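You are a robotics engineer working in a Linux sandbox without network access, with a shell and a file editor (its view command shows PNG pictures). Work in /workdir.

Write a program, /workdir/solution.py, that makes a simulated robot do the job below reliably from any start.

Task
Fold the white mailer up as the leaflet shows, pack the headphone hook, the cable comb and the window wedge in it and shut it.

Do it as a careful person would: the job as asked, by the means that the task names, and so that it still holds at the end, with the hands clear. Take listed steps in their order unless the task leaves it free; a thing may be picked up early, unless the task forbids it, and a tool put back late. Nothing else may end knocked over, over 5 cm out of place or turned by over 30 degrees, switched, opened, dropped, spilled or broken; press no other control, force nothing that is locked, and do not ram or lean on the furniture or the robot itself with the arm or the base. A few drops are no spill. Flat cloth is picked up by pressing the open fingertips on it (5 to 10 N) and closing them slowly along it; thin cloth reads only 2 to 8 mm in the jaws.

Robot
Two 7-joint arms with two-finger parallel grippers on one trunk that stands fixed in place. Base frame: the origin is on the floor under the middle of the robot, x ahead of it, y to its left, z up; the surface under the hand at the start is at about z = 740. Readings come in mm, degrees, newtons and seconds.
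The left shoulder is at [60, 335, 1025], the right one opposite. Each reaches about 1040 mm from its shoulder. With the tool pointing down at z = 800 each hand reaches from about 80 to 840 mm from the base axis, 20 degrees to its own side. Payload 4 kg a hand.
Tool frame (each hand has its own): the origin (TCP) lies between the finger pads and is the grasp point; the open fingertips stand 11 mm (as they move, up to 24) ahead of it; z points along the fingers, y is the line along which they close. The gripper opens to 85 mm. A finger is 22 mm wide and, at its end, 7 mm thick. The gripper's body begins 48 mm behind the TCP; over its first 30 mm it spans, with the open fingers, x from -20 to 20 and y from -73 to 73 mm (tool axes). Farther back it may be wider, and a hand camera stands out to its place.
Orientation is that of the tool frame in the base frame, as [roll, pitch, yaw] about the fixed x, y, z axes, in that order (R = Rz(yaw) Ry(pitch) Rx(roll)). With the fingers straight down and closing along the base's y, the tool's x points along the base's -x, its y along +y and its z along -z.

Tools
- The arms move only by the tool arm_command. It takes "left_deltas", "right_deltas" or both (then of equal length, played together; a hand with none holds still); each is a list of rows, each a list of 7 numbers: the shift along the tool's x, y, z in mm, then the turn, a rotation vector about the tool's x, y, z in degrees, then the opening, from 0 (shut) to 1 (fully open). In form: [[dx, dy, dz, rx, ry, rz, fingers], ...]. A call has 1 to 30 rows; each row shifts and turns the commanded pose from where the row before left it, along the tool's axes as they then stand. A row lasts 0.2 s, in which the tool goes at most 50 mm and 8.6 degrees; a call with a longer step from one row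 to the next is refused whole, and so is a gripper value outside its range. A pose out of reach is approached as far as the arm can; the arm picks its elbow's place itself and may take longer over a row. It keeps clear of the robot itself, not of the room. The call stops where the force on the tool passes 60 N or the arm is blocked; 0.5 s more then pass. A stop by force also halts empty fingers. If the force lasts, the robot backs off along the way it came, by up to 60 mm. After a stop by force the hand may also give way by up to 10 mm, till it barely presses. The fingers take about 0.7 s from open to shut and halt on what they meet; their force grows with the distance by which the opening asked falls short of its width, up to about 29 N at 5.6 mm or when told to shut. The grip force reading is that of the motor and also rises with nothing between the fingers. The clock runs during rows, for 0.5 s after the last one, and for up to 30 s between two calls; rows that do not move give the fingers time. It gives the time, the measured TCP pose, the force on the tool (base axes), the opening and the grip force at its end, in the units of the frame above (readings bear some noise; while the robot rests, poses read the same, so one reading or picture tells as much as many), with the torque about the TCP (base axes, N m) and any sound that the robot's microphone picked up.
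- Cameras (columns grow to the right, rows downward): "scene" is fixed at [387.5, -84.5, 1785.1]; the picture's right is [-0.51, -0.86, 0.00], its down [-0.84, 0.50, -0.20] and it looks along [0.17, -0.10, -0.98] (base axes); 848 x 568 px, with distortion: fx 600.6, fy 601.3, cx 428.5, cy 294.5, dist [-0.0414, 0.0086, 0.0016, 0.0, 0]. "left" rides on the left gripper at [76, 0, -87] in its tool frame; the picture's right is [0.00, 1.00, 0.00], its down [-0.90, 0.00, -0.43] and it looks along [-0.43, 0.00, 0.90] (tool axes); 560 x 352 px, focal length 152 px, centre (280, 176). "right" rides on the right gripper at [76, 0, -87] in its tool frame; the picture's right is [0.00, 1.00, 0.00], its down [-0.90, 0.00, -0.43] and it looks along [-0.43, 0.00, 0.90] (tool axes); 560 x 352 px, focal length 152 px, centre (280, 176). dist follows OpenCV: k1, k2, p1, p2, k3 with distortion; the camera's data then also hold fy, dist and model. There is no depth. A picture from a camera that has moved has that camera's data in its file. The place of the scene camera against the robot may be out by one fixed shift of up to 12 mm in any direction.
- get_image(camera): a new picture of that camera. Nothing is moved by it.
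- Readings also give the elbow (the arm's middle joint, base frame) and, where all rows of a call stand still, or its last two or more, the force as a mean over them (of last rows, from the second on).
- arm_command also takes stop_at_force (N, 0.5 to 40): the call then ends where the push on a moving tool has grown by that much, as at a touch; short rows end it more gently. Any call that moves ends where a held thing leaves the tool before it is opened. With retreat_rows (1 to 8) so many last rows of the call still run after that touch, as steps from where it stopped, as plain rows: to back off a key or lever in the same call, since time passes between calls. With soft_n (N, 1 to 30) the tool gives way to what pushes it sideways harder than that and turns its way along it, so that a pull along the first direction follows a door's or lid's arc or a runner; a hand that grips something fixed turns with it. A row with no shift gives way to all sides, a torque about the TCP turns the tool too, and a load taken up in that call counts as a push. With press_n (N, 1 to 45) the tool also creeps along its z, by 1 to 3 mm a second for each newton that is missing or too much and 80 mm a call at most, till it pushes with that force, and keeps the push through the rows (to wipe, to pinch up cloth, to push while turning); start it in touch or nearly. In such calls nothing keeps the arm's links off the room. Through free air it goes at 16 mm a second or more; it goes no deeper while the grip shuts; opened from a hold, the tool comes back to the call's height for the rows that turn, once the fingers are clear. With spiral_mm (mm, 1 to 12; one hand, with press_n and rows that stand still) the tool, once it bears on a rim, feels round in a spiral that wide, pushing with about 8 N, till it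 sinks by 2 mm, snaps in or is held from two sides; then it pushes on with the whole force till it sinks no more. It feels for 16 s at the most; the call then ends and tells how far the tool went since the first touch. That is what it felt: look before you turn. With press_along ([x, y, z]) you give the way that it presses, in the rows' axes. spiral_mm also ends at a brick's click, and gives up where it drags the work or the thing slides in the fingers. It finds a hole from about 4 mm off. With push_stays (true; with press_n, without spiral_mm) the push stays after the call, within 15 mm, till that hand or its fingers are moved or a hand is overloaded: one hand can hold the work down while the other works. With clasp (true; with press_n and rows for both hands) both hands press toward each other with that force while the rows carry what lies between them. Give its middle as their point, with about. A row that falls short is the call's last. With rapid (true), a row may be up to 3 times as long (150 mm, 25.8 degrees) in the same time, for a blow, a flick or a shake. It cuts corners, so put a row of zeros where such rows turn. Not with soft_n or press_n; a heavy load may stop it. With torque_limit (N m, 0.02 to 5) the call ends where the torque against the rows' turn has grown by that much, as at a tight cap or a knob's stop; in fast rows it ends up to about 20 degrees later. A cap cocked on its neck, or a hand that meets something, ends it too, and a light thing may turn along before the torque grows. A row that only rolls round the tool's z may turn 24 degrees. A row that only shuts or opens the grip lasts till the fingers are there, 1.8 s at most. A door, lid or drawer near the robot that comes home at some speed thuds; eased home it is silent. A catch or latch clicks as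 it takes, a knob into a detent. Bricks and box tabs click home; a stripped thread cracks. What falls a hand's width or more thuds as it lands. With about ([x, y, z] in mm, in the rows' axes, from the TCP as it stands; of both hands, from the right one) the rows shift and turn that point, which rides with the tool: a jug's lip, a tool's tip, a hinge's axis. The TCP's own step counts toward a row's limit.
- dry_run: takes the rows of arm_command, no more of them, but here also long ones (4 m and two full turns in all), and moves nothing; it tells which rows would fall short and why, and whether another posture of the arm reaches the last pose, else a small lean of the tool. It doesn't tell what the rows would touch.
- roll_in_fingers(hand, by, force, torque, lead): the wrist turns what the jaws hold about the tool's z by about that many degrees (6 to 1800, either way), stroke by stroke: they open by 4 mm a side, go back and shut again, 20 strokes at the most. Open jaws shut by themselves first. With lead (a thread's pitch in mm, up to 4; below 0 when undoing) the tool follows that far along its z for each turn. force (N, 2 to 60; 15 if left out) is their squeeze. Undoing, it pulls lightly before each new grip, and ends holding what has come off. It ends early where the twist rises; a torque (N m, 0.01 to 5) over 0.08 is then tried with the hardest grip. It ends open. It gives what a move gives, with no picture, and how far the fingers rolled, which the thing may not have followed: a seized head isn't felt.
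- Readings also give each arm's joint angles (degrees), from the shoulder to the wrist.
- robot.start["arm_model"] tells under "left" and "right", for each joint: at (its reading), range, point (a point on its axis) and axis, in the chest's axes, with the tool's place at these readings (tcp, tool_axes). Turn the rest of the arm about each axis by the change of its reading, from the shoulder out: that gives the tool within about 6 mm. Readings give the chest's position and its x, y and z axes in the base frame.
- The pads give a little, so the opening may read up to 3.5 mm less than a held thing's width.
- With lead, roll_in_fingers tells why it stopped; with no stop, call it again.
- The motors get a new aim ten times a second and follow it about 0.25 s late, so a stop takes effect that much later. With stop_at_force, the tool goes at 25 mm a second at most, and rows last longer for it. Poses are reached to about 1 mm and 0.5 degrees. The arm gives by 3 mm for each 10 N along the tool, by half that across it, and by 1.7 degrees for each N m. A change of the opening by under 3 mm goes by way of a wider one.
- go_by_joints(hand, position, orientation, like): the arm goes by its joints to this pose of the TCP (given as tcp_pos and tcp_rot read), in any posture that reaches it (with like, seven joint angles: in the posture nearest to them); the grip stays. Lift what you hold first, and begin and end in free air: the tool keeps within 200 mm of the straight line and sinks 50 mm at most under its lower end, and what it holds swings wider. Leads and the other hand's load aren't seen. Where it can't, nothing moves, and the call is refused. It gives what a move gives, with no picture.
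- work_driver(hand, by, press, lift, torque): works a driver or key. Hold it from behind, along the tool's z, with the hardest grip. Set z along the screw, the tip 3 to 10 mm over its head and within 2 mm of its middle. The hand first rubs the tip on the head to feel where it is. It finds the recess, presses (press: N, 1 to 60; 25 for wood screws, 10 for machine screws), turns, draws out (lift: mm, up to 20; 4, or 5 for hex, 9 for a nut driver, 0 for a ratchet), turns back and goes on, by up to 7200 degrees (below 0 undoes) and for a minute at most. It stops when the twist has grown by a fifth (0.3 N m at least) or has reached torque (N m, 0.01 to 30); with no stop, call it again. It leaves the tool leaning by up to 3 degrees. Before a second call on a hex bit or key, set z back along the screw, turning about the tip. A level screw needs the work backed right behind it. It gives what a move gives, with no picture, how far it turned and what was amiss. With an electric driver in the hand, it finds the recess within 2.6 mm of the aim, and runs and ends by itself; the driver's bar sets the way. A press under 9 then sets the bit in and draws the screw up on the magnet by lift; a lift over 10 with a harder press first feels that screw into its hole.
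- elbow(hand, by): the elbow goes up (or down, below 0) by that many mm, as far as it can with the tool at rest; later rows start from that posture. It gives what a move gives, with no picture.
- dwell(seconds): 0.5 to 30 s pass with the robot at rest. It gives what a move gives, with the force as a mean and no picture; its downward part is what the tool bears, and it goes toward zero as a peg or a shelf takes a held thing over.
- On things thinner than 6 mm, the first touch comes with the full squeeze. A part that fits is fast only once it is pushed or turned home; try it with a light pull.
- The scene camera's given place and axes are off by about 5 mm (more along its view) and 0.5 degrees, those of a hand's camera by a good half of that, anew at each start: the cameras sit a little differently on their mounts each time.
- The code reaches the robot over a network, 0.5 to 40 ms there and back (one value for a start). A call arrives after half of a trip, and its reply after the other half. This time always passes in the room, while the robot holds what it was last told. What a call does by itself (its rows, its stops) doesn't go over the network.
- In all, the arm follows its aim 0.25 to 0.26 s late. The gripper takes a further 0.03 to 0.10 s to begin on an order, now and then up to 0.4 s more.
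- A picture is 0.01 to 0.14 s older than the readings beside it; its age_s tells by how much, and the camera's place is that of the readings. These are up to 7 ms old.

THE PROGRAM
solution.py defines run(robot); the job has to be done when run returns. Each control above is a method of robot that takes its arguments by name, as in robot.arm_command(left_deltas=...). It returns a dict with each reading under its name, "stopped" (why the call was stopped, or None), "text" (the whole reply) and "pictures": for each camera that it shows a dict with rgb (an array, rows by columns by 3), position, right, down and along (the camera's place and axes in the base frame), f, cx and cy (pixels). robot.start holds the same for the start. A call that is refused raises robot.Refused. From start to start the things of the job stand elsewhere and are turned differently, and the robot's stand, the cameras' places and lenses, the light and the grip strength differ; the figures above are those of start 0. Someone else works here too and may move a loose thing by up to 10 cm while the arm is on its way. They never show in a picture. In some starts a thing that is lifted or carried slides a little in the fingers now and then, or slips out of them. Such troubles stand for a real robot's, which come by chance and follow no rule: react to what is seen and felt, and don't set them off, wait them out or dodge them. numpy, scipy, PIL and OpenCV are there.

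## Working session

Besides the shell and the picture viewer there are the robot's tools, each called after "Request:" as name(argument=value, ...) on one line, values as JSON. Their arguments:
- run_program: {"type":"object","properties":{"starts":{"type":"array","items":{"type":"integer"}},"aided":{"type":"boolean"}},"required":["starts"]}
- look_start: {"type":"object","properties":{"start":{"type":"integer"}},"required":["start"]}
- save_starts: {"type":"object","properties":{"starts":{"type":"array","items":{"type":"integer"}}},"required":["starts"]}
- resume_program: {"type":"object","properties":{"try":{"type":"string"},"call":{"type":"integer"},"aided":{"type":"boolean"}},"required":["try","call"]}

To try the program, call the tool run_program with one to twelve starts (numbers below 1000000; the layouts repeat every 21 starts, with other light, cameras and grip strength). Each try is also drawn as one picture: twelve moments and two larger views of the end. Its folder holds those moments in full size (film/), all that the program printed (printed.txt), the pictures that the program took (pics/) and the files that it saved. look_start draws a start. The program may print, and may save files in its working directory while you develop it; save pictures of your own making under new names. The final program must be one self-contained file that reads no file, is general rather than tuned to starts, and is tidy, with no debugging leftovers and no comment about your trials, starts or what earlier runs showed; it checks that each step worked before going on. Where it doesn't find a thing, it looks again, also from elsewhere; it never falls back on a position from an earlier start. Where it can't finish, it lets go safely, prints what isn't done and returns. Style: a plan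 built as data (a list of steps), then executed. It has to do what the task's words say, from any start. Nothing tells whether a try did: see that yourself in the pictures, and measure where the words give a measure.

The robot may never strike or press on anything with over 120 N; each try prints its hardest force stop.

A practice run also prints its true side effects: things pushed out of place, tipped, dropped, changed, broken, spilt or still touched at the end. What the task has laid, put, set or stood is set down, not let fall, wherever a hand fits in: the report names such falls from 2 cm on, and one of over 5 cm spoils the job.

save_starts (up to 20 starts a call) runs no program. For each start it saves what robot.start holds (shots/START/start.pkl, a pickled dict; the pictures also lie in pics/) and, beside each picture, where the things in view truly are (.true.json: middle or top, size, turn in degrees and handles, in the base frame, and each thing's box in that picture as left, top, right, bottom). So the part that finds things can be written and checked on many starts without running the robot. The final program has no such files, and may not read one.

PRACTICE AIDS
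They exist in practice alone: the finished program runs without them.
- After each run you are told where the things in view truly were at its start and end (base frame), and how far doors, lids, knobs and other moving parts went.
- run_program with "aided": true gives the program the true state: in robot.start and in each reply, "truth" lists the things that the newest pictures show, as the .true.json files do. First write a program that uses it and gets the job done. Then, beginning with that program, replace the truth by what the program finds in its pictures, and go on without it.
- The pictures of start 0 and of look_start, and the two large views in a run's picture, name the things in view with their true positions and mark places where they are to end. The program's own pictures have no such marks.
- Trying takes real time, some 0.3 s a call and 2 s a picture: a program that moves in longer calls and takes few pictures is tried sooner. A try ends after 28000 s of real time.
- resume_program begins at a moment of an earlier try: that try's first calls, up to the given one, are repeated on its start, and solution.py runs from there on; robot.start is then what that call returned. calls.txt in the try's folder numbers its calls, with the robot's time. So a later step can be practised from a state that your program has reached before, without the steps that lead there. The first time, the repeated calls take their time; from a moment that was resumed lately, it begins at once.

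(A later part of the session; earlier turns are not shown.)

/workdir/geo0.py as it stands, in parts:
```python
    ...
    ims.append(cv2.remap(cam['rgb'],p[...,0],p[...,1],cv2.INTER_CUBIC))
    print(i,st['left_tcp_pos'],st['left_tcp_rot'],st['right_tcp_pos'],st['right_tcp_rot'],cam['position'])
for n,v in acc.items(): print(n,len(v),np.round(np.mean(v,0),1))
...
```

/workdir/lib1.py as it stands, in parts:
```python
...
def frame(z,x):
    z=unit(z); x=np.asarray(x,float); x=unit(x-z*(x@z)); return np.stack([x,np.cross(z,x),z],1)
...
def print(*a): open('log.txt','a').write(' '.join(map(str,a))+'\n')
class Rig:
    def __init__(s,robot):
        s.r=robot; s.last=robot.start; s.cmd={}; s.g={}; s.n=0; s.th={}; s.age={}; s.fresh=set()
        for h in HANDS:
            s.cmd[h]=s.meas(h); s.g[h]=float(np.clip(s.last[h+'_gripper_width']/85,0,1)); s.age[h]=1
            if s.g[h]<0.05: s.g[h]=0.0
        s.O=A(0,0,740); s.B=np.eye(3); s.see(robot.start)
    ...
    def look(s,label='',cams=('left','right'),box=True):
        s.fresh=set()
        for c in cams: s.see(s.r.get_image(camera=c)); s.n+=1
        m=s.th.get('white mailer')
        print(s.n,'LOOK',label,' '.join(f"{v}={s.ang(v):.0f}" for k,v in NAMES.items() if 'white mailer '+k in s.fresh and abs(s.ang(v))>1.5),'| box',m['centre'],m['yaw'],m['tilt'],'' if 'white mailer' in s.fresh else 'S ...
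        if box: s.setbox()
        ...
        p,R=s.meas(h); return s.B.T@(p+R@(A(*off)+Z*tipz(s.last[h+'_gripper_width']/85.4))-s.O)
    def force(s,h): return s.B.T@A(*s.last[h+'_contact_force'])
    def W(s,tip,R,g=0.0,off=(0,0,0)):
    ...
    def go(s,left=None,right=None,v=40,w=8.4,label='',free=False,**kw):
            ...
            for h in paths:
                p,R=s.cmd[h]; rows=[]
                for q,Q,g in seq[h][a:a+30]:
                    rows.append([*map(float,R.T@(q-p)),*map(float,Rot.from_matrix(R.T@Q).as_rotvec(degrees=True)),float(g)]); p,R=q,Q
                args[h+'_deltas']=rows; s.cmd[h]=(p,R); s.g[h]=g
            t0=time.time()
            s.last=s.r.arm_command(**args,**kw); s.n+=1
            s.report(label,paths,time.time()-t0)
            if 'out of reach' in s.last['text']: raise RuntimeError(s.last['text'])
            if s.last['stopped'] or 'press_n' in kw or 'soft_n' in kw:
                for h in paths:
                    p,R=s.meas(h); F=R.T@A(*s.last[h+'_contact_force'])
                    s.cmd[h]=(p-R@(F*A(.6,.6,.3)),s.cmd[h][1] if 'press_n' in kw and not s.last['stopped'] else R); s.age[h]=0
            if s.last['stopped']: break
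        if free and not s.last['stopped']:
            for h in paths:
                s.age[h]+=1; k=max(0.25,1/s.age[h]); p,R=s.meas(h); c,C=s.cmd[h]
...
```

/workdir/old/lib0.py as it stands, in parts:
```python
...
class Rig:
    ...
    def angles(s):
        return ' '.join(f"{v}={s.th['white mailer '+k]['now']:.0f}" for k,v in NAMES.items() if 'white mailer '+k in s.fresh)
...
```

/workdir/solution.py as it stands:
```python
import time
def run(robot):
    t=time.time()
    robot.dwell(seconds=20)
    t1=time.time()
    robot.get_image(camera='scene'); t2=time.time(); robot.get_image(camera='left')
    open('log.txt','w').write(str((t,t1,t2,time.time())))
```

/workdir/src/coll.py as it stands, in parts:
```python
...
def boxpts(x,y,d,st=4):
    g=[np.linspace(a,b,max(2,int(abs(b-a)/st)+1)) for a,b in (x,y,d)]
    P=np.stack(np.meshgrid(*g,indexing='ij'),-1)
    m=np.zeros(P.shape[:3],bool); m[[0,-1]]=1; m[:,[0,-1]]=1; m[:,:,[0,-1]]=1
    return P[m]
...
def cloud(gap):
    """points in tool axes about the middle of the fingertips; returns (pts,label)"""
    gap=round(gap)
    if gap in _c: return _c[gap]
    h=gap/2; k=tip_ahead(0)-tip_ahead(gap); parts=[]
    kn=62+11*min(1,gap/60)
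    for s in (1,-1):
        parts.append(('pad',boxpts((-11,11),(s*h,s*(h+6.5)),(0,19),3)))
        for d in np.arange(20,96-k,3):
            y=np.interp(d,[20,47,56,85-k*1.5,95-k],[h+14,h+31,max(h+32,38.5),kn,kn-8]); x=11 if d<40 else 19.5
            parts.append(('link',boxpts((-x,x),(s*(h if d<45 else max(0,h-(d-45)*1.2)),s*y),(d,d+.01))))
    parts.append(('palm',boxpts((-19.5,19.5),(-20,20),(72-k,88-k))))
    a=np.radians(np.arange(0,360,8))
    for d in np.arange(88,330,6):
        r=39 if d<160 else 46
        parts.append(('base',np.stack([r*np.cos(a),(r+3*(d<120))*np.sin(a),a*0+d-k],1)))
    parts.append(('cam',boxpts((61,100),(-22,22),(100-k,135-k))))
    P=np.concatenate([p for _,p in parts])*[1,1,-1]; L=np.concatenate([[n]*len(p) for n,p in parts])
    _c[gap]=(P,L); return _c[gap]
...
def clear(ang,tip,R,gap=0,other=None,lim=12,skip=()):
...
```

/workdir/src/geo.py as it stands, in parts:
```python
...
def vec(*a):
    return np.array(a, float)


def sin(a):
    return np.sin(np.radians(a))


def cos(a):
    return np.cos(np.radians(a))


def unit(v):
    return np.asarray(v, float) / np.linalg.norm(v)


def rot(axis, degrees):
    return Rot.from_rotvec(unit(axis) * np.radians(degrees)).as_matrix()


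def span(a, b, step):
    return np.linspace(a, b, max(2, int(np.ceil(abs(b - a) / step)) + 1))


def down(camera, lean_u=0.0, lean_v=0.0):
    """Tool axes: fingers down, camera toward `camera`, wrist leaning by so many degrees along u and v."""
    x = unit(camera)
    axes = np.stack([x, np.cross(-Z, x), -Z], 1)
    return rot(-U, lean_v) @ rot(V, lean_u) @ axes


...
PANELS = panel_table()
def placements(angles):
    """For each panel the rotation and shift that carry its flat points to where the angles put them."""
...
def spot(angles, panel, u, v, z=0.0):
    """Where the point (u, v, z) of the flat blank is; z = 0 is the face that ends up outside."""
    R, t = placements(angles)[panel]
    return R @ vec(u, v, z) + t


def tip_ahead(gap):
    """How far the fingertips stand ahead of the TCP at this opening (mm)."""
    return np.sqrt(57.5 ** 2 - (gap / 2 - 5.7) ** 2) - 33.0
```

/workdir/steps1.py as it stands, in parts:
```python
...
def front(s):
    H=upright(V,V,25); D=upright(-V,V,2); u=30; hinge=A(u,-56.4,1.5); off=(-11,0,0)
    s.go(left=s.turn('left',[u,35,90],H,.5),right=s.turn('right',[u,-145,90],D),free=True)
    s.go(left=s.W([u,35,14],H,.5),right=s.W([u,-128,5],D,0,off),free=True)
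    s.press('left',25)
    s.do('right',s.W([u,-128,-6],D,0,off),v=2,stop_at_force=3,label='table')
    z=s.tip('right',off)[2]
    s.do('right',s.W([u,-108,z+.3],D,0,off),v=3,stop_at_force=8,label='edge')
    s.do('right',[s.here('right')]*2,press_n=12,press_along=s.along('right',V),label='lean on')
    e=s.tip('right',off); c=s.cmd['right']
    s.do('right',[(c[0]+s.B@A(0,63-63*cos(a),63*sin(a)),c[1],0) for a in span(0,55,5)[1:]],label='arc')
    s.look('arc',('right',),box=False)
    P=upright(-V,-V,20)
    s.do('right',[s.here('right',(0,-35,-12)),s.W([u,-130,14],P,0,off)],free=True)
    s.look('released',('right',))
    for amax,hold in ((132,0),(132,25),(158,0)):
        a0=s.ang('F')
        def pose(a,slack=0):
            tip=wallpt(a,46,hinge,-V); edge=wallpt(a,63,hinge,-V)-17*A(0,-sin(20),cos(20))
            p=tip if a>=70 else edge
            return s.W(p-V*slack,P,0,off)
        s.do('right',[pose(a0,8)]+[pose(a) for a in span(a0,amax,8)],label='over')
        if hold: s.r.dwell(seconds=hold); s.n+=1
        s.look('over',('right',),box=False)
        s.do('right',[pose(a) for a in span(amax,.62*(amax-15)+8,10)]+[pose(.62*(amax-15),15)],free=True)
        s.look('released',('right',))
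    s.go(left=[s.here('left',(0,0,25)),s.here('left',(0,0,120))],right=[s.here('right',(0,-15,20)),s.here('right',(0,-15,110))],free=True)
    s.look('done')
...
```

View /workdir/tmp/rect.png

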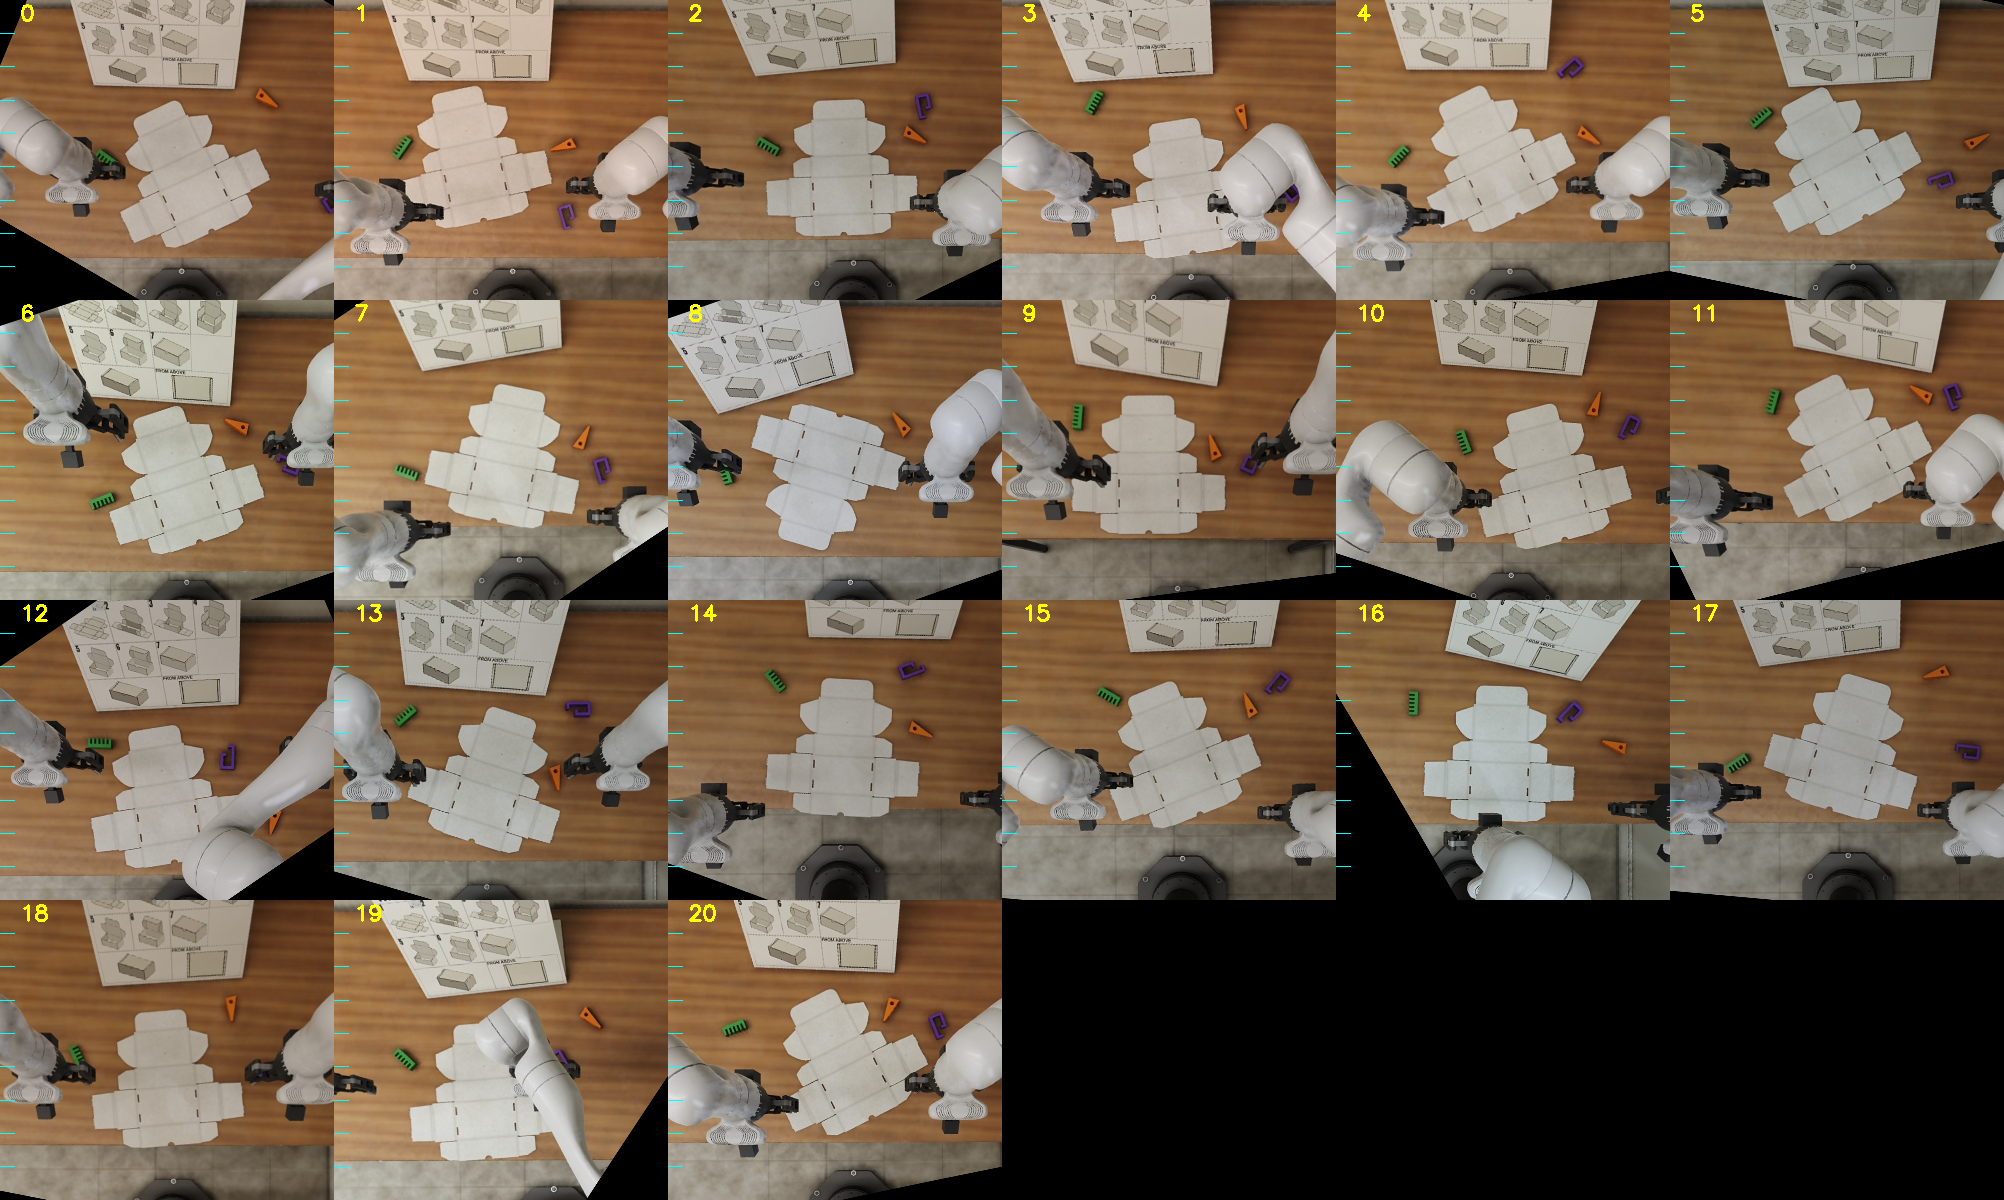

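```bash
cd /workdir/src; python3 - <<'E'
s=open('coll.py').read()
s=s.replace("    P=np.concatenate([p for _,p in parts])","    parts.append(('cam',boxpts((30,75),(-46,46),(170-k,215-k),6)))\n    P=np.concatenate([p for _,p in parts])")
open('coll.py','w').write(s)
E
cat >> geo.py <<'E'


def finger_points(gap):
    """Points on the fingers' outline, in tool axes, from the middle between the fingertips."""
    depth = np.arange(0, 57, 2.0)
    thick = np.interp(depth, [0, 2, 4, 19, 20, 47, 56], [3.5, 6, 6.5, 6.5, 14, 31, 36])
    wide = np.where(depth < 40, 11, 19.5)
    return np.array([(a * w, b * (gap / 2 + c * t), -d) for d, t, w in zip(depth, thick, wide)
                     for a in (-1, -0.5, 0, 0.5, 1) for b in (-1, 1) for c in (0, 0.5, 1)])


def against(angles, panel, u, v, axes):
    """Where the shut fingertips are when they bear on the panel's outer face near its flat point (u, v)."""
    R, t = placements(angles)[panel]
    points = finger_points(0) @ axes.T @ R + vec(u, v, 0)
    outline = PANELS[panel][3].astype(np.float32)
    over = [p[2] for p in points if cv2.pointPolygonTest(outline, (p[0], p[1]), False) >= 0]
    return R @ vec(u, v, -max(over)) + t
E
cat > t1.py <<'E'
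from coll import *
np.set_printoptions(precision=0,suppress=True)
base={'front':82,'back':82}
H=(vec(-35,-8,3),down(-V,-5,-8),0)
print('holder',clear(base,*H))
print('holder, ears in',clear({**base,'front ear L':90,'back ear L':90},*H))
print('holder, done',clear({'front':90,'back':90,'front ear L':90,'back ear L':90,'outer L':90,'top L':90,'inner L':90},*H))
for e in (0,20,45,70,90,110,130,150,160):
    a={**base,'back ear R':e}
    R=down(-V,np.interp(e,[0,60,110,150],[45,45,35,28]),np.interp(e,[0,40,110,150],[0,0,-12,-20]))
    p=against(a,'back ear R',90+np.interp(e,[0,60],[42,38]),56.4+20,R)
    print('back',e,p,clear(a,p,R,0,H,skip=[('back ear R','pad'),'floor','outer R']))
for e in (0,20,45,70,90,110,130,150,160):
    a={**base,'back ear R':88,'front ear R':e}
    R=down(-V,np.interp(e,[0,60,110,150],[30,30,30,20]),np.interp(e,[0,90,150],[-15,-15,0]))
    p=against(a,'front ear R',90+38,-56.4-22,R)
    print('front',e,p,clear(a,p,R,0,H,skip=[('front ear R','pad'),'floor','outer R']))
# back wall
H2=(vec(-180,0,3),down(U,-40,0),85)
for b,r,lv in ((0,229,-2),(30,229,0),(60,225,10),(90,218,15),(120,215,10),(125,165,15),(130,110,15),(138,50,15)):
    a={'front':82,'back':b}; R=down(-V,0,lv); p=spot(a,'back',-45,56.4+r,0)+vec(0,11,0)
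    print('B',b,p,'holder:',clear(a,*H2,skip=['inner L']),'| pusher',clear(a,p,R,0,H2))
E
python3 t1.py
```

```text
holder floor/pad:0
holder, ears in floor/pad:0 front ear L/link:0
holder, done floor/pad:0 front ear L/link:1 outer L/link:1 top L/link:0 inner L/link:0
back 0 [132.  75.  19.] back ear R/link:0 wing R/link:11 HAND link-link:139
back 20 [133.  58.  21.] back ear R/link:0 wing R/link:12 HAND link-link:133
back 45 [126.  40.  24.] back ear R/link:3 HAND link-link:121
back 70 [111.  27.  26.] back ear R/link:5 HAND link-link:103
back 90 [95. 22. 27.] back ear R/link:5 HAND link-link:82
back 110 [85. 21. 27.] back ear R/link:6 HAND link-link:66
back 130 [73. 24. 26.] back ear R/link:7 HAND link-link:50
back 150 [62. 31. 25.] back ear R/link:9 HAND link-link:33
back 160 [58. 36. 25.] back/pad:11 front ear R/cam:11 back ear R/link:10 HAND link-link:29
front 0 [128. -72.  22.] front ear R/link:2 HAND link-link:108
front 20 [130. -58.  23.] front ear R/link:3 HAND link-link:107
front 45 [125. -41.  26.] front ear R/link:3 HAND link-link:101
front 70 [111. -27.  28.] front ear R/link:3 HAND link-link:87
front 90 [ 96. -22.  29.] front ear R/link:2 HAND link-link:72
front 110 [ 86. -21.  29.] front ear R/link:1 HAND link-link:62
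front 130 [ 75. -23.  28.] front ear R/link:0 HAND link-link:44
front 150 [ 64. -30.  27.] front ear R/link:2 HAND link-link:26
front 160 [ 59. -35.  27.] front/link:9 front ear R/link:2 HAND link-link:22
B 0 [-45. 296.   0.] holder: top L/pad:11 table/link:11 | pusher tuck/pad:0 HAND cam-link:181
B 30 [-45. 266. 115.] holder: top L/pad:11 table/link:11 | pusher tuck/pad:0 HAND cam-cam:190
B 60 [-45. 181. 196.] holder: top L/pad:11 table/link:11 | pusher tuck/pad:0 HAND pad-cam:194
B 90 [-45.  69. 219.] holder: top L/pad:11 table/link:11 | pusher tuck/pad:0 tuck/link:12 HAND pad-cam:144
B 120 [-45. -39. 188.] holder: top L/pad:11 table/link:11 | pusher tuck/pad:1 HAND pad-cam:120
B 125 [-45. -26. 138.] holder: top L/pad:11 table/link:11 | pusher lid/pad:2 tuck/pad:5 HAND link-cam:92
B 130 [-45.  -2.  87.] holder: top L/pad:11 table/link:11 | pusher lid/pad:2 HAND link-cam:62
B 138 [-45.  31.  36.] holder: top L/pad:11 table/link:11 | pusher back/pad:2 lid/pad:11 HAND link-cam:55
```

```bash
cd /workdir/src; cat > rig.py <<'E'


# ---------------------------------------------------------------- moving the hands
HANDS = ('left', 'right')
WIDEST = 85.0


class GiveUp(Exception):
    """A step could not be done."""


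def turn_between(a, b):
    return Rot.from_matrix(a.T @ b).as_rotvec()


class Arms:
    """Both hands. A pose is (TCP position, tool axes, gap) in the base frame."""

    def __init__(self, robot):
        self.robot, self.reply = robot, robot.start
        self.aim = {}
        for hand in HANDS:
            gap = self.gap(hand)
            self.aim[hand] = (*self.measured(hand), 0.0 if gap < 4 else min(gap, WIDEST))
        self.settled = dict.fromkeys(HANDS, 1)

    def measured(self, hand):
        return (vec(*self.reply[hand + '_tcp_pos']),
                Rot.from_euler('xyz', self.reply[hand + '_tcp_rot'], degrees=True).as_matrix())

    def gap(self, hand):
        return self.reply[hand + '_gripper_width']

    def force(self, hand):
        return vec(*self.reply[hand + '_contact_force'])

    def cut_into_rows(self, paths, step):
        """The same number of short steps for each hand, through its poses."""
        rows, at = {hand: [] for hand in paths}, dict(self.aim)
        for i in range(max(map(len, paths.values()))):
            goal = {hand: path[min(i, len(path) - 1)] for hand, path in paths.items()}
            turns = {hand: turn_between(at[hand][1], goal[hand][1]) for hand in paths}
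            count = max(1, *(int(np.ceil(max(np.linalg.norm(goal[hand][0] - at[hand][0]) / step,
                                             np.degrees(np.linalg.norm(turns[hand])) / 8.4))) for hand in paths))
            for hand in paths:
                (p, R, gap), (q, _, new_gap) = at[hand], goal[hand]
                rows[hand] += [(p + f * (q - p), R @ Rot.from_rotvec(f * turns[hand]).as_matrix(),
                                gap + f * (new_gap - gap)) for f in np.arange(1, count + 1) / count]
            at.update(goal)
        return rows

    def move(self, paths, step=40, free=False, **options):
        """Take hands through lists of poses. Returns whether a touch ended the move."""
        rows = self.cut_into_rows(paths, step)
        while any(rows.values()):
            deltas = {}
            for hand in rows:
                deltas[hand + '_deltas'] = []
                for q, Q, gap in rows[hand][:30]:
                    p, R, _ = self.aim[hand]
                    deltas[hand + '_deltas'].append(
                        [*map(float, R.T @ (q - p)), *map(float, np.degrees(turn_between(R, Q))), gap / WIDEST])
                    self.aim[hand] = (q, Q, gap)
            self.reply = self.robot.arm_command(**deltas, **options)
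            text, stopped = self.reply['text'], self.reply['stopped']
            short = 'out of reach' in text
            if stopped or short or 'press_n' in options:
                for hand in rows:
                    self.take_over(hand, pressing=not (stopped or short))
            if short:
                raise GiveUp('a pose is out of reach')
            done = 30
            if stopped:
                if 'left the tool' not in text:
                    if 'stop_at_force' in options:
                        return True
                    raise GiveUp('the hand met something: ' + str(stopped))
                done = int(re.search(r'row (\d+)', text).group(1))
                rest = {hand: rows[hand][min(done, len(rows[hand]) - 1):] for hand in rows}
                rows, done = self.cut_into_rows(rest, step), 0
            rows = {hand: rows[hand][done:] for hand in rows}
        if free:
            for hand in paths:
                self.trim(hand)
        return False

    def take_over(self, hand, pressing):
        """The robot has moved its aim by itself: infer it from the pose and the force."""
        p, R = self.measured(hand)
        give = R @ ((R.T @ self.force(hand)) * vec(0.15, 0.15, 0.3)) if pressing else 0
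        self.aim[hand] = (p - give, self.aim[hand][1] if pressing else R, self.aim[hand][2])
        self.settled[hand] = 0

    def trim(self, hand):
        """In free air the hand stands at its aim, give or take the servo's error."""
        self.settled[hand] += 1
        share = max(0.25, 1 / self.settled[hand])
        (p, R), (q, Q, gap) = self.measured(hand), self.aim[hand]
        self.aim[hand] = (q + share * (p - q), Q @ Rot.from_rotvec(share * turn_between(Q, R)).as_matrix(), gap)

    def swing(self, hand, goal):
        """Poses up to the goal that turn about the vertical the way the wrist allows."""
        sense = 1 if hand == 'right' else -1

        def heading_and_lean(R):
            axis = np.cross(-Z, R[:, 2])
            lean = axis * np.arccos(np.clip(-R[2, 2], -1, 1)) / max(np.linalg.norm(axis), 1e-9)
            x = Rot.from_rotvec(-lean).apply(R[:, 0])
            return (sense * np.degrees(np.arctan2(x[1], -x[0])) + 70) % 360 - 70, lean

        (p, R, _), (q, Q, gap) = self.aim[hand], goal
        (a, lean_a), (b, lean_b) = heading_and_lean(R), heading_and_lean(Q)
        poses = []
        for f in np.linspace(0, 1, 7)[1:] if abs(b - a) > 100 else [1.0]:
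            heading = sense * (a + f * (b - a))
            lean = Rot.from_rotvec(lean_a + f * (lean_b - lean_a)).as_matrix()
            poses.append((p + f * (q - p), lean @ down(vec(-cos(heading), sin(heading), 0)), gap))
        return poses


class Bench:
    """The hands, named by the side of the mailer that they work on (+1, -1) and moved in its frame."""

    def __init__(self, robot):
        self.robot, self.arms = robot, Arms(robot)
        self.origin, self.axes, self.angles = np.zeros(3), np.eye(3), {}
        self.hands = {}

    def pose(self, tip, axes, gap=0.0, at=(0, 0, 0)):
        """The pose that puts the fingertips' middle, or the point `at` from it in tool axes, at `tip`."""
        R = self.axes @ axes
        return self.origin + self.axes @ vec(*tip) - R @ (Z * tip_ahead(gap) + vec(*at)), R, gap

    def shifted(self, side, shift=(0, 0, 0), gap=None):
        p, R, old_gap = self.arms.aim[self.hands[side]]
        return p + self.axes @ vec(*shift), R, old_gap if gap is None else gap

    def tip(self, side, at=(0, 0, 0)):
        hand = self.hands[side]
        p, R = self.arms.measured(hand)
        return self.axes.T @ (p + R @ (Z * tip_ahead(self.arms.gap(hand)) + vec(*at)) - self.origin)

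    def force(self, side):
        return self.axes.T @ self.arms.force(self.hands[side])

    def move(self, paths, **options):
        return self.arms.move({self.hands[side]: path for side, path in paths.items()}, **options)

    def travel(self, goals):
        self.move({side: self.arms.swing(self.hands[side], goal) for side, goal in goals.items()}, step=48, free=True)

    def push(self, side, path, newtons, direction, **options):
        """Follow a path while pushing along a direction with a steady force."""
        along = self.arms.aim[self.hands[side]][1].T @ self.axes @ unit(direction)
        self.move({side: path}, press_n=newtons, press_along=list(map(float, along)), **options)

    def hold_down(self, side, newtons=25):
        self.push(side, [self.shifted(side)] * 6, newtons, -Z, push_stays=True)
E
cat > dev.py <<'E'


# ---------------------------------------------------------------- development hooks
import time, pickle, json, traceback
np.set_printoptions(precision=1, suppress=True, linewidth=200)
TRUE = {'front wall': 'front', 'back wall': 'back', 'lid': 'lid', 'tuck flap': 'tuck'}
for _s in ('left', 'right'):
    for _a, _b in (('front ear', 'front ear'), ('back ear', 'back ear'), ('outer wall', 'outer'), ('wall top', 'top'), ('inner wall', 'inner'), ('lid wing', 'wing')):
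        TRUE[f'{_s} {_a}'] = f'{_b} {_s[0].upper()}'
def short(n): return ''.join(w[0] for w in n.split()) if ' ' in n else n[0].upper()
def log(*a): open('log.txt', 'a').write(' '.join(map(str, a)) + '\n')
class Spy:
    def __init__(s, robot):
        s.r = robot; s.start = robot.start; s.n = 0; s.th = {}; s.fresh = set(); s.b = None; s.Refused = robot.Refused; s.see(robot.start); s.t0 = time.time()
    def see(s, r):
        t = r.get('truth')
        if t is None: return
        if isinstance(t, dict): t = t.get('things', t)
        for x in t: s.th[x['name']] = x; s.fresh.add(x['name'])
    def __getattr__(s, name):
        def call(**kw):
            r = getattr(s.r, name)(**kw)
            if name == 'dry_run': return r
            s.n += 1; s.see(r)
            if name != 'get_image' and s.b is not None and s.b.hands:
                import sys
                f = sys._getframe(1)
                while f.f_code.co_name in ('move', 'push', 'travel', '<dictcomp>', 'hold_down') and f.f_back: f = f.f_back
                b = s.b; old = b.arms.reply; b.arms.reply = r
                o = f"{s.n} {f.f_code.co_name[:12]} t={r['time_s']:.0f}"
                for side, h in b.hands.items():
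                    if h + '_deltas' in kw or name != 'arm_command':
                        o += f" |{'+' if side > 0 else '-'} {b.tip(side)} e{b.axes.T @ (b.arms.measured(h)[0] - b.arms.aim[h][0])} F{b.force(side)} g{b.arms.gap(h):.0f}"
                b.arms.reply = old
                extra = [l for l in r['text'].split('\n') if not l.startswith(('left_', 'right_', 'time_s', 'chest', 'left joints', 'right joints'))]
                log(' '.join(o.split()), *[e[:18] if e.startswith('stopped in row') and 'as much' in e else e for e in extra])
            return r
        return call
def true_look(b, label='', cams=('left', 'right'), place=True):
    s = b.robot; s.fresh = set(); pics = {}
    for c in cams: pics[c] = s.get_image(camera=c)['pictures'][c]
    m = s.th['white mailer']
    for k, v in TRUE.items():
        if 'white mailer ' + k in s.fresh: b.angles[v] = s.th['white mailer ' + k]['now']
    log(s.n, 'LOOK', label, ' '.join(f"{short(v)}={b.angles[v]:.0f}" for k, v in TRUE.items() if 'white mailer ' + k in s.fresh and abs(b.angles[v]) > 1.5), '|', m['centre'], m['yaw'], m['tilt'], '' if 'white mailer' in s.fresh else 'STALE', 'unseen:', ','.join(short(v) for k, v in TRUE.items() if 'white mailer ' + k not in s.fresh), f'({time.time() - s.t0:.0f}s)')
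    pickle.dump(dict(pics=pics, label=label, truth={k: s.th[k] for k in s.fresh}, angles=dict(b.angles), reply={k: v for k, v in b.arms.reply.items() if k.startswith(('left_', 'right_'))}), open(f'look{s.n:03d}.pkl', 'wb'))
    if place: true_place(b)
def true_place(b):
    m = b.robot.th['white mailer']; b.origin = vec(*m['centre'][:2], 739.8); b.axes = rot(Z, m['yaw'])
    b.hands = {1: 'right', -1: 'left'} if m['yaw'] < 0 else {1: 'left', -1: 'right'}
def true_bench(robot):
    spy = Spy(robot); b = Bench(spy); spy.b = b
    if 'white mailer' not in spy.th:
        for c in ('left', 'right', 'scene'): spy.get_image(camera=c)
    true_place(b)
    return b
Bench.look = true_look
E
cat > steps.py <<'E'


# ---------------------------------------------------------------- folding
def named(panel, side):
    return f"{panel} {'R' if side > 0 else 'L'}"


def feel_edge(b, side, edge, out, axes, touch):
    """Bring the shut fingers' narrow side against a flat flap's edge, just over the table."""
    at = (11 * np.sign(axes[:, 0] @ -out), 0, 0)
    b.move({side: [b.pose(edge - out * 14 + Z * 11, axes, at=at)]}, free=True)
    if not b.move({side: [b.shifted(side, -Z * 14)]}, step=2.5, stop_at_force=3):
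        raise GiveUp('no card under the fingers')
    low = b.tip(side, at)[2] - 2.6
    b.move({side: [b.shifted(side, Z * 3), b.shifted(side, out * 20 + Z * 3),
                   b.pose(edge + out * 6 + Z * low, axes, at=at)]}, step=12)
    if not b.move({side: [b.shifted(side, -out * 22)]}, step=3, stop_at_force=touch):
        raise GiveUp("the fingers missed the flap's edge")
    return at


def arc(b, side, out, radius, angles):
    """Poses that carry the fingers round a flat flap's crease, from where they are."""
    return [b.shifted(side, out * radius * (cos(a) - 1) + Z * radius * sin(a)) for a in angles]


def raise_front(b, over=139, hold=25):
    u, lifter, holder = 30, down(-V, 0, 2), down(V, 0, 25)
    b.travel({-1: b.pose((u - 90, 60, 130), holder, 40), 1: b.pose((u + 30, -115, 110), lifter)})
    b.move({-1: [b.pose((u, 35, 70), holder, 40), b.pose((u, 35, 13), holder, 40)],
            1: [b.pose((u, -116, 40), lifter)]}, free=True)
    b.hold_down(-1)
    feel_edge(b, 1, vec(u, -119.4, 0), -V, lifter, 8)
    b.push(1, [b.shifted(1)] * 3, 14, V)
    b.move({1: arc(b, 1, -V, 63, span(5, 45, 5))})
    b.look('front lifted', (b.hands[1],), place=False)
    wedge = down(-V, 0, -20)
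    at = (-11, 0, 0)
    b.move({1: [b.shifted(1, (0, -32, -14)), b.pose((u, -128, 10.5), wedge, at=at)]}, free=True)
    b.look('front released', (b.hands[1],))

    def path(angles, slack=0):
        tips = [spot({'front': a}, 'front', u, -102.4) if a >= 70 else
                spot({'front': a}, 'front', u, -119.4) - 17 * vec(0, -sin(20), cos(20)) for a in angles]
        return [b.pose(np.maximum(tip - V * slack, (-999, -999, 10.5)), wedge, at=at) for tip in tips]

    b.move({1: path(span(20, over, 9))})
    b.robot.dwell(seconds=hold)
    b.look('front over', (b.hands[1],), place=False)
    b.move({1: path(span(over, 90, 12)) + path([80], 14)}, free=True)
    b.move({-1: [b.shifted(-1, (0, 0, 25)), b.shifted(-1, (-40, 0, 120))],
            1: [b.shifted(1, (0, -10, 25)), b.shifted(1, (40, -10, 90))]}, free=True)
    b.look('front done')


def raise_back(b, over=139, hold=25):
    u, lifter, holder = -40, down(-V, 0, -2), down(U, -40, 0)
    b.travel({-1: b.pose((-180, 0, 110), holder, WIDEST), 1: b.pose((60, 20, 130), lifter)})
    b.move({-1: [b.pose((-180, 0, 20), holder, WIDEST)], 1: [b.pose((u, 283, 50), lifter)]}, step=48, free=True)
    b.hold_down(-1)
    at = feel_edge(b, 1, vec(u, 286, 0), V, lifter, 4)
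    b.push(1, [b.shifted(1)] * 2, 5, -V)
    start = b.axes.T @ (b.arms.aim[b.hands[1]][0] - b.pose((u, 56.4, 0), lifter, at=at)[0])
    radius = start[1]

    def path(stations):
        return [b.pose(vec(u, 56.4 + r * cos(a), start[2] + r * sin(a)), down(-V, 0, lean), at=at)
                for a, r, lean in stations]

    b.move({1: path([(a, radius - a / 9, -2 + a / 5) for a in span(3, 45, 3)])})
    b.look('back 45', place=False)
    b.move({1: path([(a, radius - 5 - (a - 45) / 3, min(15, -2 + a / 5)) for a in span(50, 120, 6)])})
    b.look('back 120', place=False)
    tail = [(125, 165, 15), (130, 110, 15), (over - 4, 50, 15), (over, 50, 15)]
    b.move({1: [b.pose(spot({'back': a}, 'back', u, 56.4 + r), down(-V, 0, lean), at=at) for a, r, lean in tail]}, step=25)
    b.robot.dwell(seconds=hold)
    b.look('back over', place=False)
    tail = [(120, 50, 32), (100, 50, 50), (85, 50, 60)]
    b.move({1: [b.pose(spot({'back': 130}, 'back', u, 166), down(-V, 0, 15), at=at),
                b.pose(spot({'back': 115}, 'back', u, 260), down(-V, 0, 15), at=at),
                *path([(a, 212, 15) for a in (105, 95, 85, 75)]), b.pose((u, 130, 270), down(-V, 0, 10))]}, free=True)
    b.move({-1: [b.shifted(-1, (0, 0, 25)), b.shifted(-1, (0, -20, 130))],
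            1: [b.pose((180, 100, 270), down(-V)), b.pose((200, -40, 200), down(-V))]}, step=48, free=True)
    b.look('back done', ('left', 'right', 'scene'))


def hold_floor(b, side, other):
    """One hand goes down on the floor and presses it; the other goes to the given pose."""
    holder = down(-V, 0, -5)
    b.travel({side: b.pose((side * 40, -20, 110), holder), -side: other})
    b.move({side: [b.pose((side * 28, -5, 75), holder), b.pose((side * 28, -5, 13), holder)]}, free=True)
    b.hold_down(side)


def let_go(b, side):
    b.move({side: [b.shifted(side, (0, 0, 30)), b.shifted(side, (side * 8, -8, 100))]}, free=True)


EAR_SWEEPS = {'back ear': (56.4 + 20, [0, 60, 110, 150], [45, 45, 35, 28], [0, -3, -12, -20]),
              'front ear': (-56.4 - 22, [0, 60, 110, 150], [32, 32, 32, 22], [-15, -15, -10, 0])}


def ear_pose(b, side, ear, angle, shift=(0, 0, 0)):
    v, stations, lean_u, lean_v = EAR_SWEEPS[ear]
    axes = down(-V, side * np.interp(angle, stations, lean_u), np.interp(angle, stations, lean_v))
    name = named(ear, side)
    tip = against({**b.angles, name: angle}, name, side * (90 + np.interp(angle, [0, 60], [42, 38])), v, axes)
    return b.pose(tip + vec(*shift), axes)


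def fold_ears(b, side, over=160):
    hold_floor(b, -side, ear_pose(b, side, 'back ear', 0, (side * 45, -40, 130)))
    for ear, back in (('back ear', 1), ('front ear', -1)):
        first = min(0, b.angles.get(named(ear, side), 0))
        path = [ear_pose(b, side, ear, first, (side * 40, back * 16, 45)),
                ear_pose(b, side, ear, first, (side * 30, back * 16, 5)),
                ear_pose(b, side, ear, first, (0, back * 14, 0))]
        b.move({side: path}, free=True)
        b.move({side: [ear_pose(b, side, ear, a) for a in span(first, over, 12)]})
        b.robot.dwell(seconds=2)
        b.look(ear + ' over', place=False)
        b.move({side: [ear_pose(b, side, ear, a) for a in span(over, 80, 20)] + [ear_pose(b, side, ear, 80, (side * 45, 0, 35))]}, free=True)
        b.look(ear + ' done')
    b.move({side: [b.shifted(side, (side * 20, 0, 70))]}, free=True)
E
cat > main.py <<'E'


def run(robot):
    b = true_bench(robot)
    try:
        hold = 25 if abs(b.origin[0] - 506) < 2 else 10
        raise_front(b, hold=hold)
        raise_back(b, hold=hold)
        fold_ears(b, 1)
        let_go(b, -1)
        fold_ears(b, -1)
        b.look('end', ('left', 'right', 'scene'))
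    except Exception:
        log(traceback.format_exc()[-700:])
E
cat > ../mk.sh <<'E'
#!/bin/bash
cd /workdir/src; (echo "import re"; cat geo.py rig.py steps.py dev.py ${1:-main.py}) > ../solution.py; python3 -m py_compile ../solution.py
E
chmod +x ../mk.sh; ../mk.sh; cat > ../last.sh <<'E'
#!/bin/bash
# last.sh [grep-pattern] [width]: logs of the newest batch
n=$(ls /workdir/runs | tail -1 | cut -c1-3)
for d in /workdir/runs/${n}_*; do echo "== $d"; grep -E "${1:-.}" $d/log.txt | cut -c1-${2:-190}; done
E
```

```text
(no output)
```

Request:
run_program(starts=[9,14], aided=true)

```text
start 9: the program ran to its end; ended at 59 s after 22 calls; force stops 0; side effects: none; picture: runs/017_start9/film.png
truly, at the start (base frame, mm): white mailer middle [506.0, 53.0, 741.0], turned -90.0 degrees; headphone hook middle [598.0, -248.0, 748.0], turned 156.0 degrees; white mailer inside top [510.0, 53.0, 743.0], turned -90.0 degrees; cable comb middle [725.0, 258.0, 748.0], turned -5.0 degrees; window wedge middle [635.0, -130.0, 748.0], turned 28.0 degrees; white mailer left front ear middle [419.0, 168.0, 741.0], turned to -0.0 degrees (shut 90.0, open 0.0); white mailer right inner wall middle [507.0, -141.0, 741.0], turned to 0.0 degrees (shut 90.0, open 0.0); white mailer left outer wall middle [505.0, 178.0, 741.0], turned to -0.0 degrees (shut 90.0, open 0.0); white mailer front wall middle [418.0, 53.0, 741.0], turned to 0.0 degrees (shut 90.0, open 0.0); white mailer left wall top middle [505.0, 213.0, 741.0], turned to 0.0 degrees (shut 90.0, open 0.0); white mailer right wall top middle [507.0, -107.0, 741.0], turned to 0.0 degrees (shut 90.0, open 0.0); white mailer left inner wall middle [505.0, 247.0, 741.0], turned to 0.0 degrees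 (shut 90.0, open 0.0); white mailer right outer wall middle [507.0, -72.0, 741.0], turned to -0.0 degrees (shut 90.0, open 0.0); white mailer left back ear middle [592.0, 169.0, 741.0], turned to 0.0 degrees (shut 90.0, open 0.0); white mailer right front ear middle [420.0, -62.0, 741.0], turned to -0.0 degrees (shut 90.0, open 0.0); white mailer back wall middle [594.0, 54.0, 741.0], turned to -0.0 degrees (shut 90.0, open 0.0)
truly, at the end (base frame, mm): white mailer middle [514.0, 53.0, 742.0], turned -91.0 degrees; headphone hook middle [598.0, -248.0, 748.0], turned 156.0 degrees; white mailer inside top [518.0, 53.0, 743.0], turned -91.0 degrees; cable comb middle [725.0, 258.0, 748.0], turned -5.0 degrees; window wedge middle [635.0, -130.0, 748.0], turned 28.0 degrees; white mailer left inner wall middle [516.0, 247.0, 742.0], turned to -0.0 degrees (shut 90.0, open 0.0); white mailer left wall top middle [516.0, 213.0, 742.0], turned to -0.1 degrees (shut 90.0, open 0.0); white mailer left outer wall middle [515.0, 178.0, 742.0], turned to 0.2 degrees (shut 90.0, open 0.0); white mailer lid middle [688.0, 51.0, 742.0], turned to -0.0 degrees (shut 90.0, open 0.0); white mailer left front ear middle [429.0, 169.0, 747.0], turned to 0.3 degrees (shut 90.0, open 0.0); white mailer left back ear middle [602.0, 167.0, 742.0], turned to 0.0 degrees (shut 90.0, open 0.0); white mailer tuck flap middle [771.0, 50.0, 742.0], turned to 0.0 degrees (shut 90.0, open 0.0); white mailer back wall middle [602.0, 52.0, 742.0], turned to 0.0 degrees (shut 90.0, open 0.0); white mailer right lid wing middle [687.0, -54.0, 742.0], turned to 0.0 degrees (shut 90.0, open 0.0); white mailer left lid wing middle [690.0, 156.0, 742.0], turned to 0.0 degrees (shut 90.0, open 0.0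); white mailer right back ear middle [599.0, -63.0, 742.0], turned to 0.1 degrees (shut 90.0, open 0.0)
truly, parts that move: white mailer left front ear turns from 90 (shut) to 0 (open) degrees: -0 at the start, -0 to 0.3 on the way, 0.3 at the end; white mailer right inner wall turns from 90 (shut) to 0 (open) degrees: 0 at the start, -0.1 to 0 on the way, -0.1 at the end; white mailer left outer wall turns from 90 (shut) to 0 (open) degrees: -0 at the start, -0 to 0.6 on the way, 0.2 at the end; white mailer front wall turns from 90 (shut) to 0 (open) degrees: 0 at the start, 0 to 9.4 on the way, 9.4 at the end; white mailer left wall top turns from 90 (shut) to 0 (open) degrees: 0 at the start, -0.1 to 0 on the way, -0.1 at the end; white mailer right wall top turns from 90 (shut) to 0 (open) degrees: 0 at the start, -0.1 to 0 on the way, -0.1 at the end; white mailer left inner wall turns from 90 (shut) to 0 (open) degrees: 0 at the start, 0 to 0 on the way, -0 at the end; white mailer right outer wall turns from 90 (shut) to 0 (open) degrees: -0 at the start, -0 to 0.6 on the way, 0.3 at the end

start 14: the program ran to its end; ended at 5 s after 1 calls; force stops 0; side effects: none; picture: runs/017_start14/film.png
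truly, at the start (base frame, mm): white mailer middle [574.0, -22.0, 741.0], turned -93.0 degrees; headphone hook middle [887.0, -226.0, 748.0], turned 110.0 degrees; white mailer inside top [578.0, -23.0, 743.0], turned -93.0 degrees; cable comb middle [852.0, 176.0, 748.0], turned -141.0 degrees; window wedge middle [709.0, -256.0, 748.0], turned -105.0 degrees; white mailer right inner wall middle [564.0, -216.0, 741.0], turned to 0.0 degrees (shut 90.0, open 0.0); white mailer right wall top middle [566.0, -182.0, 741.0], turned to 0.0 degrees (shut 90.0, open 0.0); white mailer left inner wall middle [585.0, 171.0, 741.0], turned to 0.0 degrees (shut 90.0, open 0.0); white mailer left wall top middle [583.0, 137.0, 741.0], turned to 0.0 degrees (shut 90.0, open 0.0); white mailer left front ear middle [494.0, 97.0, 741.0], turned to -0.0 degrees (shut 90.0, open 0.0); white mailer left outer wall middle [581.0, 102.0, 741.0], turned to -0.0 degrees (shut 90.0, open 0.0); white mailer right outer wall middle [567.0, -147.0, 741.0], turned to -0.0 degrees (shut 90.0, open 0.0); white mailer right front ear middle [481.0, -132.0, 741.0], turned to -0.0 degrees (shut 90.0, open 0.0); white mailer right back ear middle [655.0, -142.0, 741.0], turned to 0.0 degrees (shut 90.0, open 0.0); white mailer left back ear middle [667.0, 88.0, 741.0], turned to 0.0 degrees (shut 90.0, open 0.0); white mailer front wall middle [487.0, -18.0, 741.0], turned to -0.0 degrees (shut 90.0, open 0.0)
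truly, at the end (base frame, mm): white mailer middle [574.0, -22.0, 741.0], turned -93.0 degrees; headphone hook middle [887.0, -226.0, 748.0], turned 110.0 degrees; white mailer inside top [578.0, -23.0, 743.0], turned -93.0 degrees; cable comb middle [852.0, 176.0, 748.0], turned -141.0 degrees; window wedge middle [709.0, -256.0, 748.0], turned -105.0 degrees; white mailer right front ear middle [481.0, -132.0, 741.0], turned to -0.0 degrees (shut 90.0, open 0.0); white mailer front wall middle [487.0, -18.0, 741.0], turned to -0.0 degrees (shut 90.0, open 0.0); white mailer right outer wall middle [567.0, -147.0, 741.0], turned to -0.0 degrees (shut 90.0, open 0.0); white mailer left outer wall middle [581.0, 102.0, 741.0], turned to -0.0 degrees (shut 90.0, open 0.0); white mailer left back ear middle [667.0, 88.0, 741.0], turned to 0.0 degrees (shut 90.0, open 0.0); white mailer left wall top middle [583.0, 137.0, 741.0], turned to 0.0 degrees (shut 90.0, open 0.0); white mailer right wall top middle [566.0, -182.0, 741.0], turned to 0.0 degrees (shut 90.0, open 0.0); white mailer left inner wall middle [585.0, 171.0, 741.0], turned to 0.0 degrees (shut 90.0, open 0.0); white mailer back wall middle [662.0, -27.0, 741.0], turned to -0.0 degrees (shut 90.0, open 0.0); white mailer right inner wall middle [564.0, -216.0, 741.0], turned to 0.0 degrees (shut 90.0, open 0.0); white mailer left front ear middle [494.0, 97.0, 741.0], turned to -0.0 degrees (shut 90.0, open 0.0)
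truly, parts that move: white mailer right inner wall turns from 90 (shut) to 0 (open) degrees: 0 at the start, 0 to 0 on the way, 0 at the end; white mailer right wall top turns from 90 (shut) to 0 (open) degrees: 0 at the start, 0 to 0 on the way, 0 at the end; white mailer left inner wall turns from 90 (shut) to 0 (open) degrees: 0 at the start, 0 to 0 on the way, 0 at the end; white mailer left wall top turns from 90 (shut) to 0 (open) degrees: 0 at the start, 0 to 0 on the way, 0 at the end; white mailer left front ear turns from 90 (shut) to 0 (open) degrees: -0 at the start, -0 to -0 on the way, -0 at the end; white mailer left outer wall turns from 90 (shut) to 0 (open) degrees: -0 at the start, -0 to -0 on the way, -0 at the end; white mailer right outer wall turns from 90 (shut) to 0 (open) degrees: -0 at the start, -0 to -0 on the way, -0 at the end; white mailer right front ear turns from 90 (shut) to 0 (open) degrees: -0 at the start, -0 to -0 on the way, -0 at the end
```

```bash
cd /workdir; ./last.sh
```

```text
== /workdir/runs/017_start14
1 raise_front t=5 |+ [ 61.2 -116.2 109.9] e[ 1.3 -1.1 -0.1] F[-0.3 0.2 -0.3] g0 |- [-96. 26.8 164.7] e[-35.9 -35.4 35.5] F[0.5 0.3 0.5] g40 left hand out of reach, approached as far as the a
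^^^^^^^^^^^^^^^^^^^^^^^^^^^^^^^^^^^^^^^^^^^^^^^^^^^^^^^^^^^^^^^^^^^^^^^^
  File "solution.py", line 260, in travel
    self.move({side: self.arms.swing(self.hands[side], goal) for side, goal in goals.items()}, step=48, free=True)
    ~~~~~~~~~^^^^^^^^^^^^^^^^^^^^^^^^^^^^^^^^^^^^^^^^^^^^^^^^^^^^^^^^^^^^^^^^^^^^^^^^^^^^^^^^^^^^^^^^^^^^^^^^^^^^^
  File "solution.py", line 257, in move
    return self.arms.move({self.hands[side]: path for side, path in paths.items()}, **options)
           ~~~~~~~~~~~~~~^^^^^^^^^^^^^^^^^^^^^^^^^^^^^^^^^^^^^^^^^^^^^^^^^^^^^^^^^^^^^^^^^^^^^
  File "solution.py", line 181, in move
    raise GiveUp('a pose is out of reach')
<run_path>.GiveUp: a pose is out of reach
== /workdir/runs/017_start9
1 raise_front t=6 |+ [ 62.2 -114.4 111.7] e[2.3 0.6 1.7] F[-0.2 -0.2 0.6] g0 |- [-58.5 59.7 126.7] e[ 1.6 -0.3 -3.4] F[-0.8 -0.6 -0.6] g40
2 raise_front t=8 |+ [ 29. -115.2 40.2] e[-1. 0.9 0.2] F[ 0.6 -0. -0.6] g0 |- [31.3 33.2 14.3] e[ 1.4 -1.8 1.2] F[ 0.6 0.4 -0.4] g40
3 raise_front t=10 |- [31.7 33.6 6.9] e[ 1.3 -0.9 -6.8] F[-4. -6.3 25.4] g42
4 feel_edge t=11 |+ [ 31. -116.8 12.7] e[ 1. -0.4 1.3] F[-0.2 0.4 -0.1] g0
5 feel_edge t=13 |+ [ 30.3 -117.6 3.4] e[ 0. -1.1 5.7] F[ 0.6 -1.2 0.4] g0 stopped in row 6 (
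6 feel_edge t=14 |+ [ 28.9 -135.7 0.4] e[-1.1 0.7 -0.4] F[0.2 0.8 0.7] g0
7 feel_edge t=16 |+ [ 28.6 -128.7 0.1] e[ -1.4 -14.2 -0.7] F[-0. -0.4 -0.6] g0 stopped in row 6 (
8 raise_front t=17 |+ [ 29.1 -125.9 0.4] e[0.5 2.9 0.3] F[ 0.9 -10.6 5. ] g0
9 raise_front t=19 |+ [ 29. -100.3 45.4] e[0. 5.3 1.9] F[-0.6 -0.4 0.5] g0
10 LOOK front lifted F=9 | [513.0, 52.0, 741.0] -90.0 0  unseen: T,tL,iL,wL,iR (40s)
11 raise_front t=21 |+ [ 30.9 -131.9 7.9] e[0.8 6.3 1.1] F[-0.1 -1.7 0.1] g0
12 LOOK front released F=9 | [513.0, 52.0, 741.0] -90.0 0  unseen: T,tL,iL,wL,iR (44s)
13 raise_front t=24 |+ [ 28.8 -33.1 29.4] e[-1.2 -0.1 0.4] F[-0.1 -0.2 -0.7] g0
14 raise_front t=50 |+ [ 28.6 -33.5 29.7] e[-1.4 -0.5 0.7] F[-0.1 0. 0. ] g0 |- [31.4 34.7 6.3] e[-0.2 7.9 6.1] F[-0.8 3.4 25.2] g43
15 LOOK front over F=9 | [517.0, 52.0, 741.0] -90.0 0  unseen: T,tL,iL,wL,iR (96s)
16 raise_front t=52 |+ [ 30.7 -91.2 43. ] e[ 0.7 -1. 0.2] F[-0.7 0.4 -0.2] g0
17 raise_front t=53 |+ [ 33. -99. 76.3] e[-37.3 1.6 -56.6] F[-2.8 -0.8 1.3] g0 |- [25.9 23. 19.2] e[ 34.6 -3.1 -100.9] F[-1.3 -0.9 -0.1] g40 stopped in row 3 (left hand): the held thing left
18 raise_front t=54 |+ [ 72. -100.6 130.9] e[ 1.7 0.1 -2. ] F[-0.6 0.4 -0.1] g0 |- [ -6.5 27.5 120.1] e[2.1 1.2 0.1] F[-0.1 0.1 -0.4] g40
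20 LOOK front done F=9 | [514.0, 53.0, 742.0] -91.0 0  unseen: T,iL,wL,iR,wR (107s)
21 raise_back t=57 |+ [ 57.8 17. 129.6] e[-2.3 -2.9 -0.4] F[-0.6 0.5 -0.8] g0 |- [-181. -1. 109.4] e[-1. -1. -0.7] F[-0.2 0.1 -0.3] g85
22 raise_back t=59 |+ [ 0.4 174.3 78.6] e[ 40.4 -108.7 28.6] F[ 0.6 1.5 -0.3] g0 |- [-179.7 -0.9 45.6] e[ 0.4 -0.9 25.5] F[-0.8 -0.1 0.9] g85 right hand out of reach, approached as far as th
ne 457, in run
    raise_back(b, hold=hold)
    ~~~~~~~~~~^^^^^^^^^^^^^^
  File "solution.py", line 327, in raise_back
    b.move({-1: [b.pose((-180, 0, 20), holder, WIDEST)], 1: [b.pose((u, 283, 50), lifter)]}, step=48, free=True)
    ~~~~~~^^^^^^^^^^^^^^^^^^^^^^^^^^^^^^^^^^^^^^^^^^^^^^^^^^^^^^^^^^^^^^^^^^^^^^^^^^^^^^^^^^^^^^^^^^^^^^^^^^^^^^
  File "solution.py", line 257, in move
    return self.arms.move({self.hands[side]: path for side, path in paths.items()}, **options)
           ~~~~~~~~~~~~~~^^^^^^^^^^^^^^^^^^^^^^^^^^^^^^^^^^^^^^^^^^^^^^^^^^^^^^^^^^^^^^^^^^^^^
  File "solution.py", line 181, in move
    raise GiveUp('a pose is out of reach')
<run_path>.GiveUp: a pose is out of reach
```

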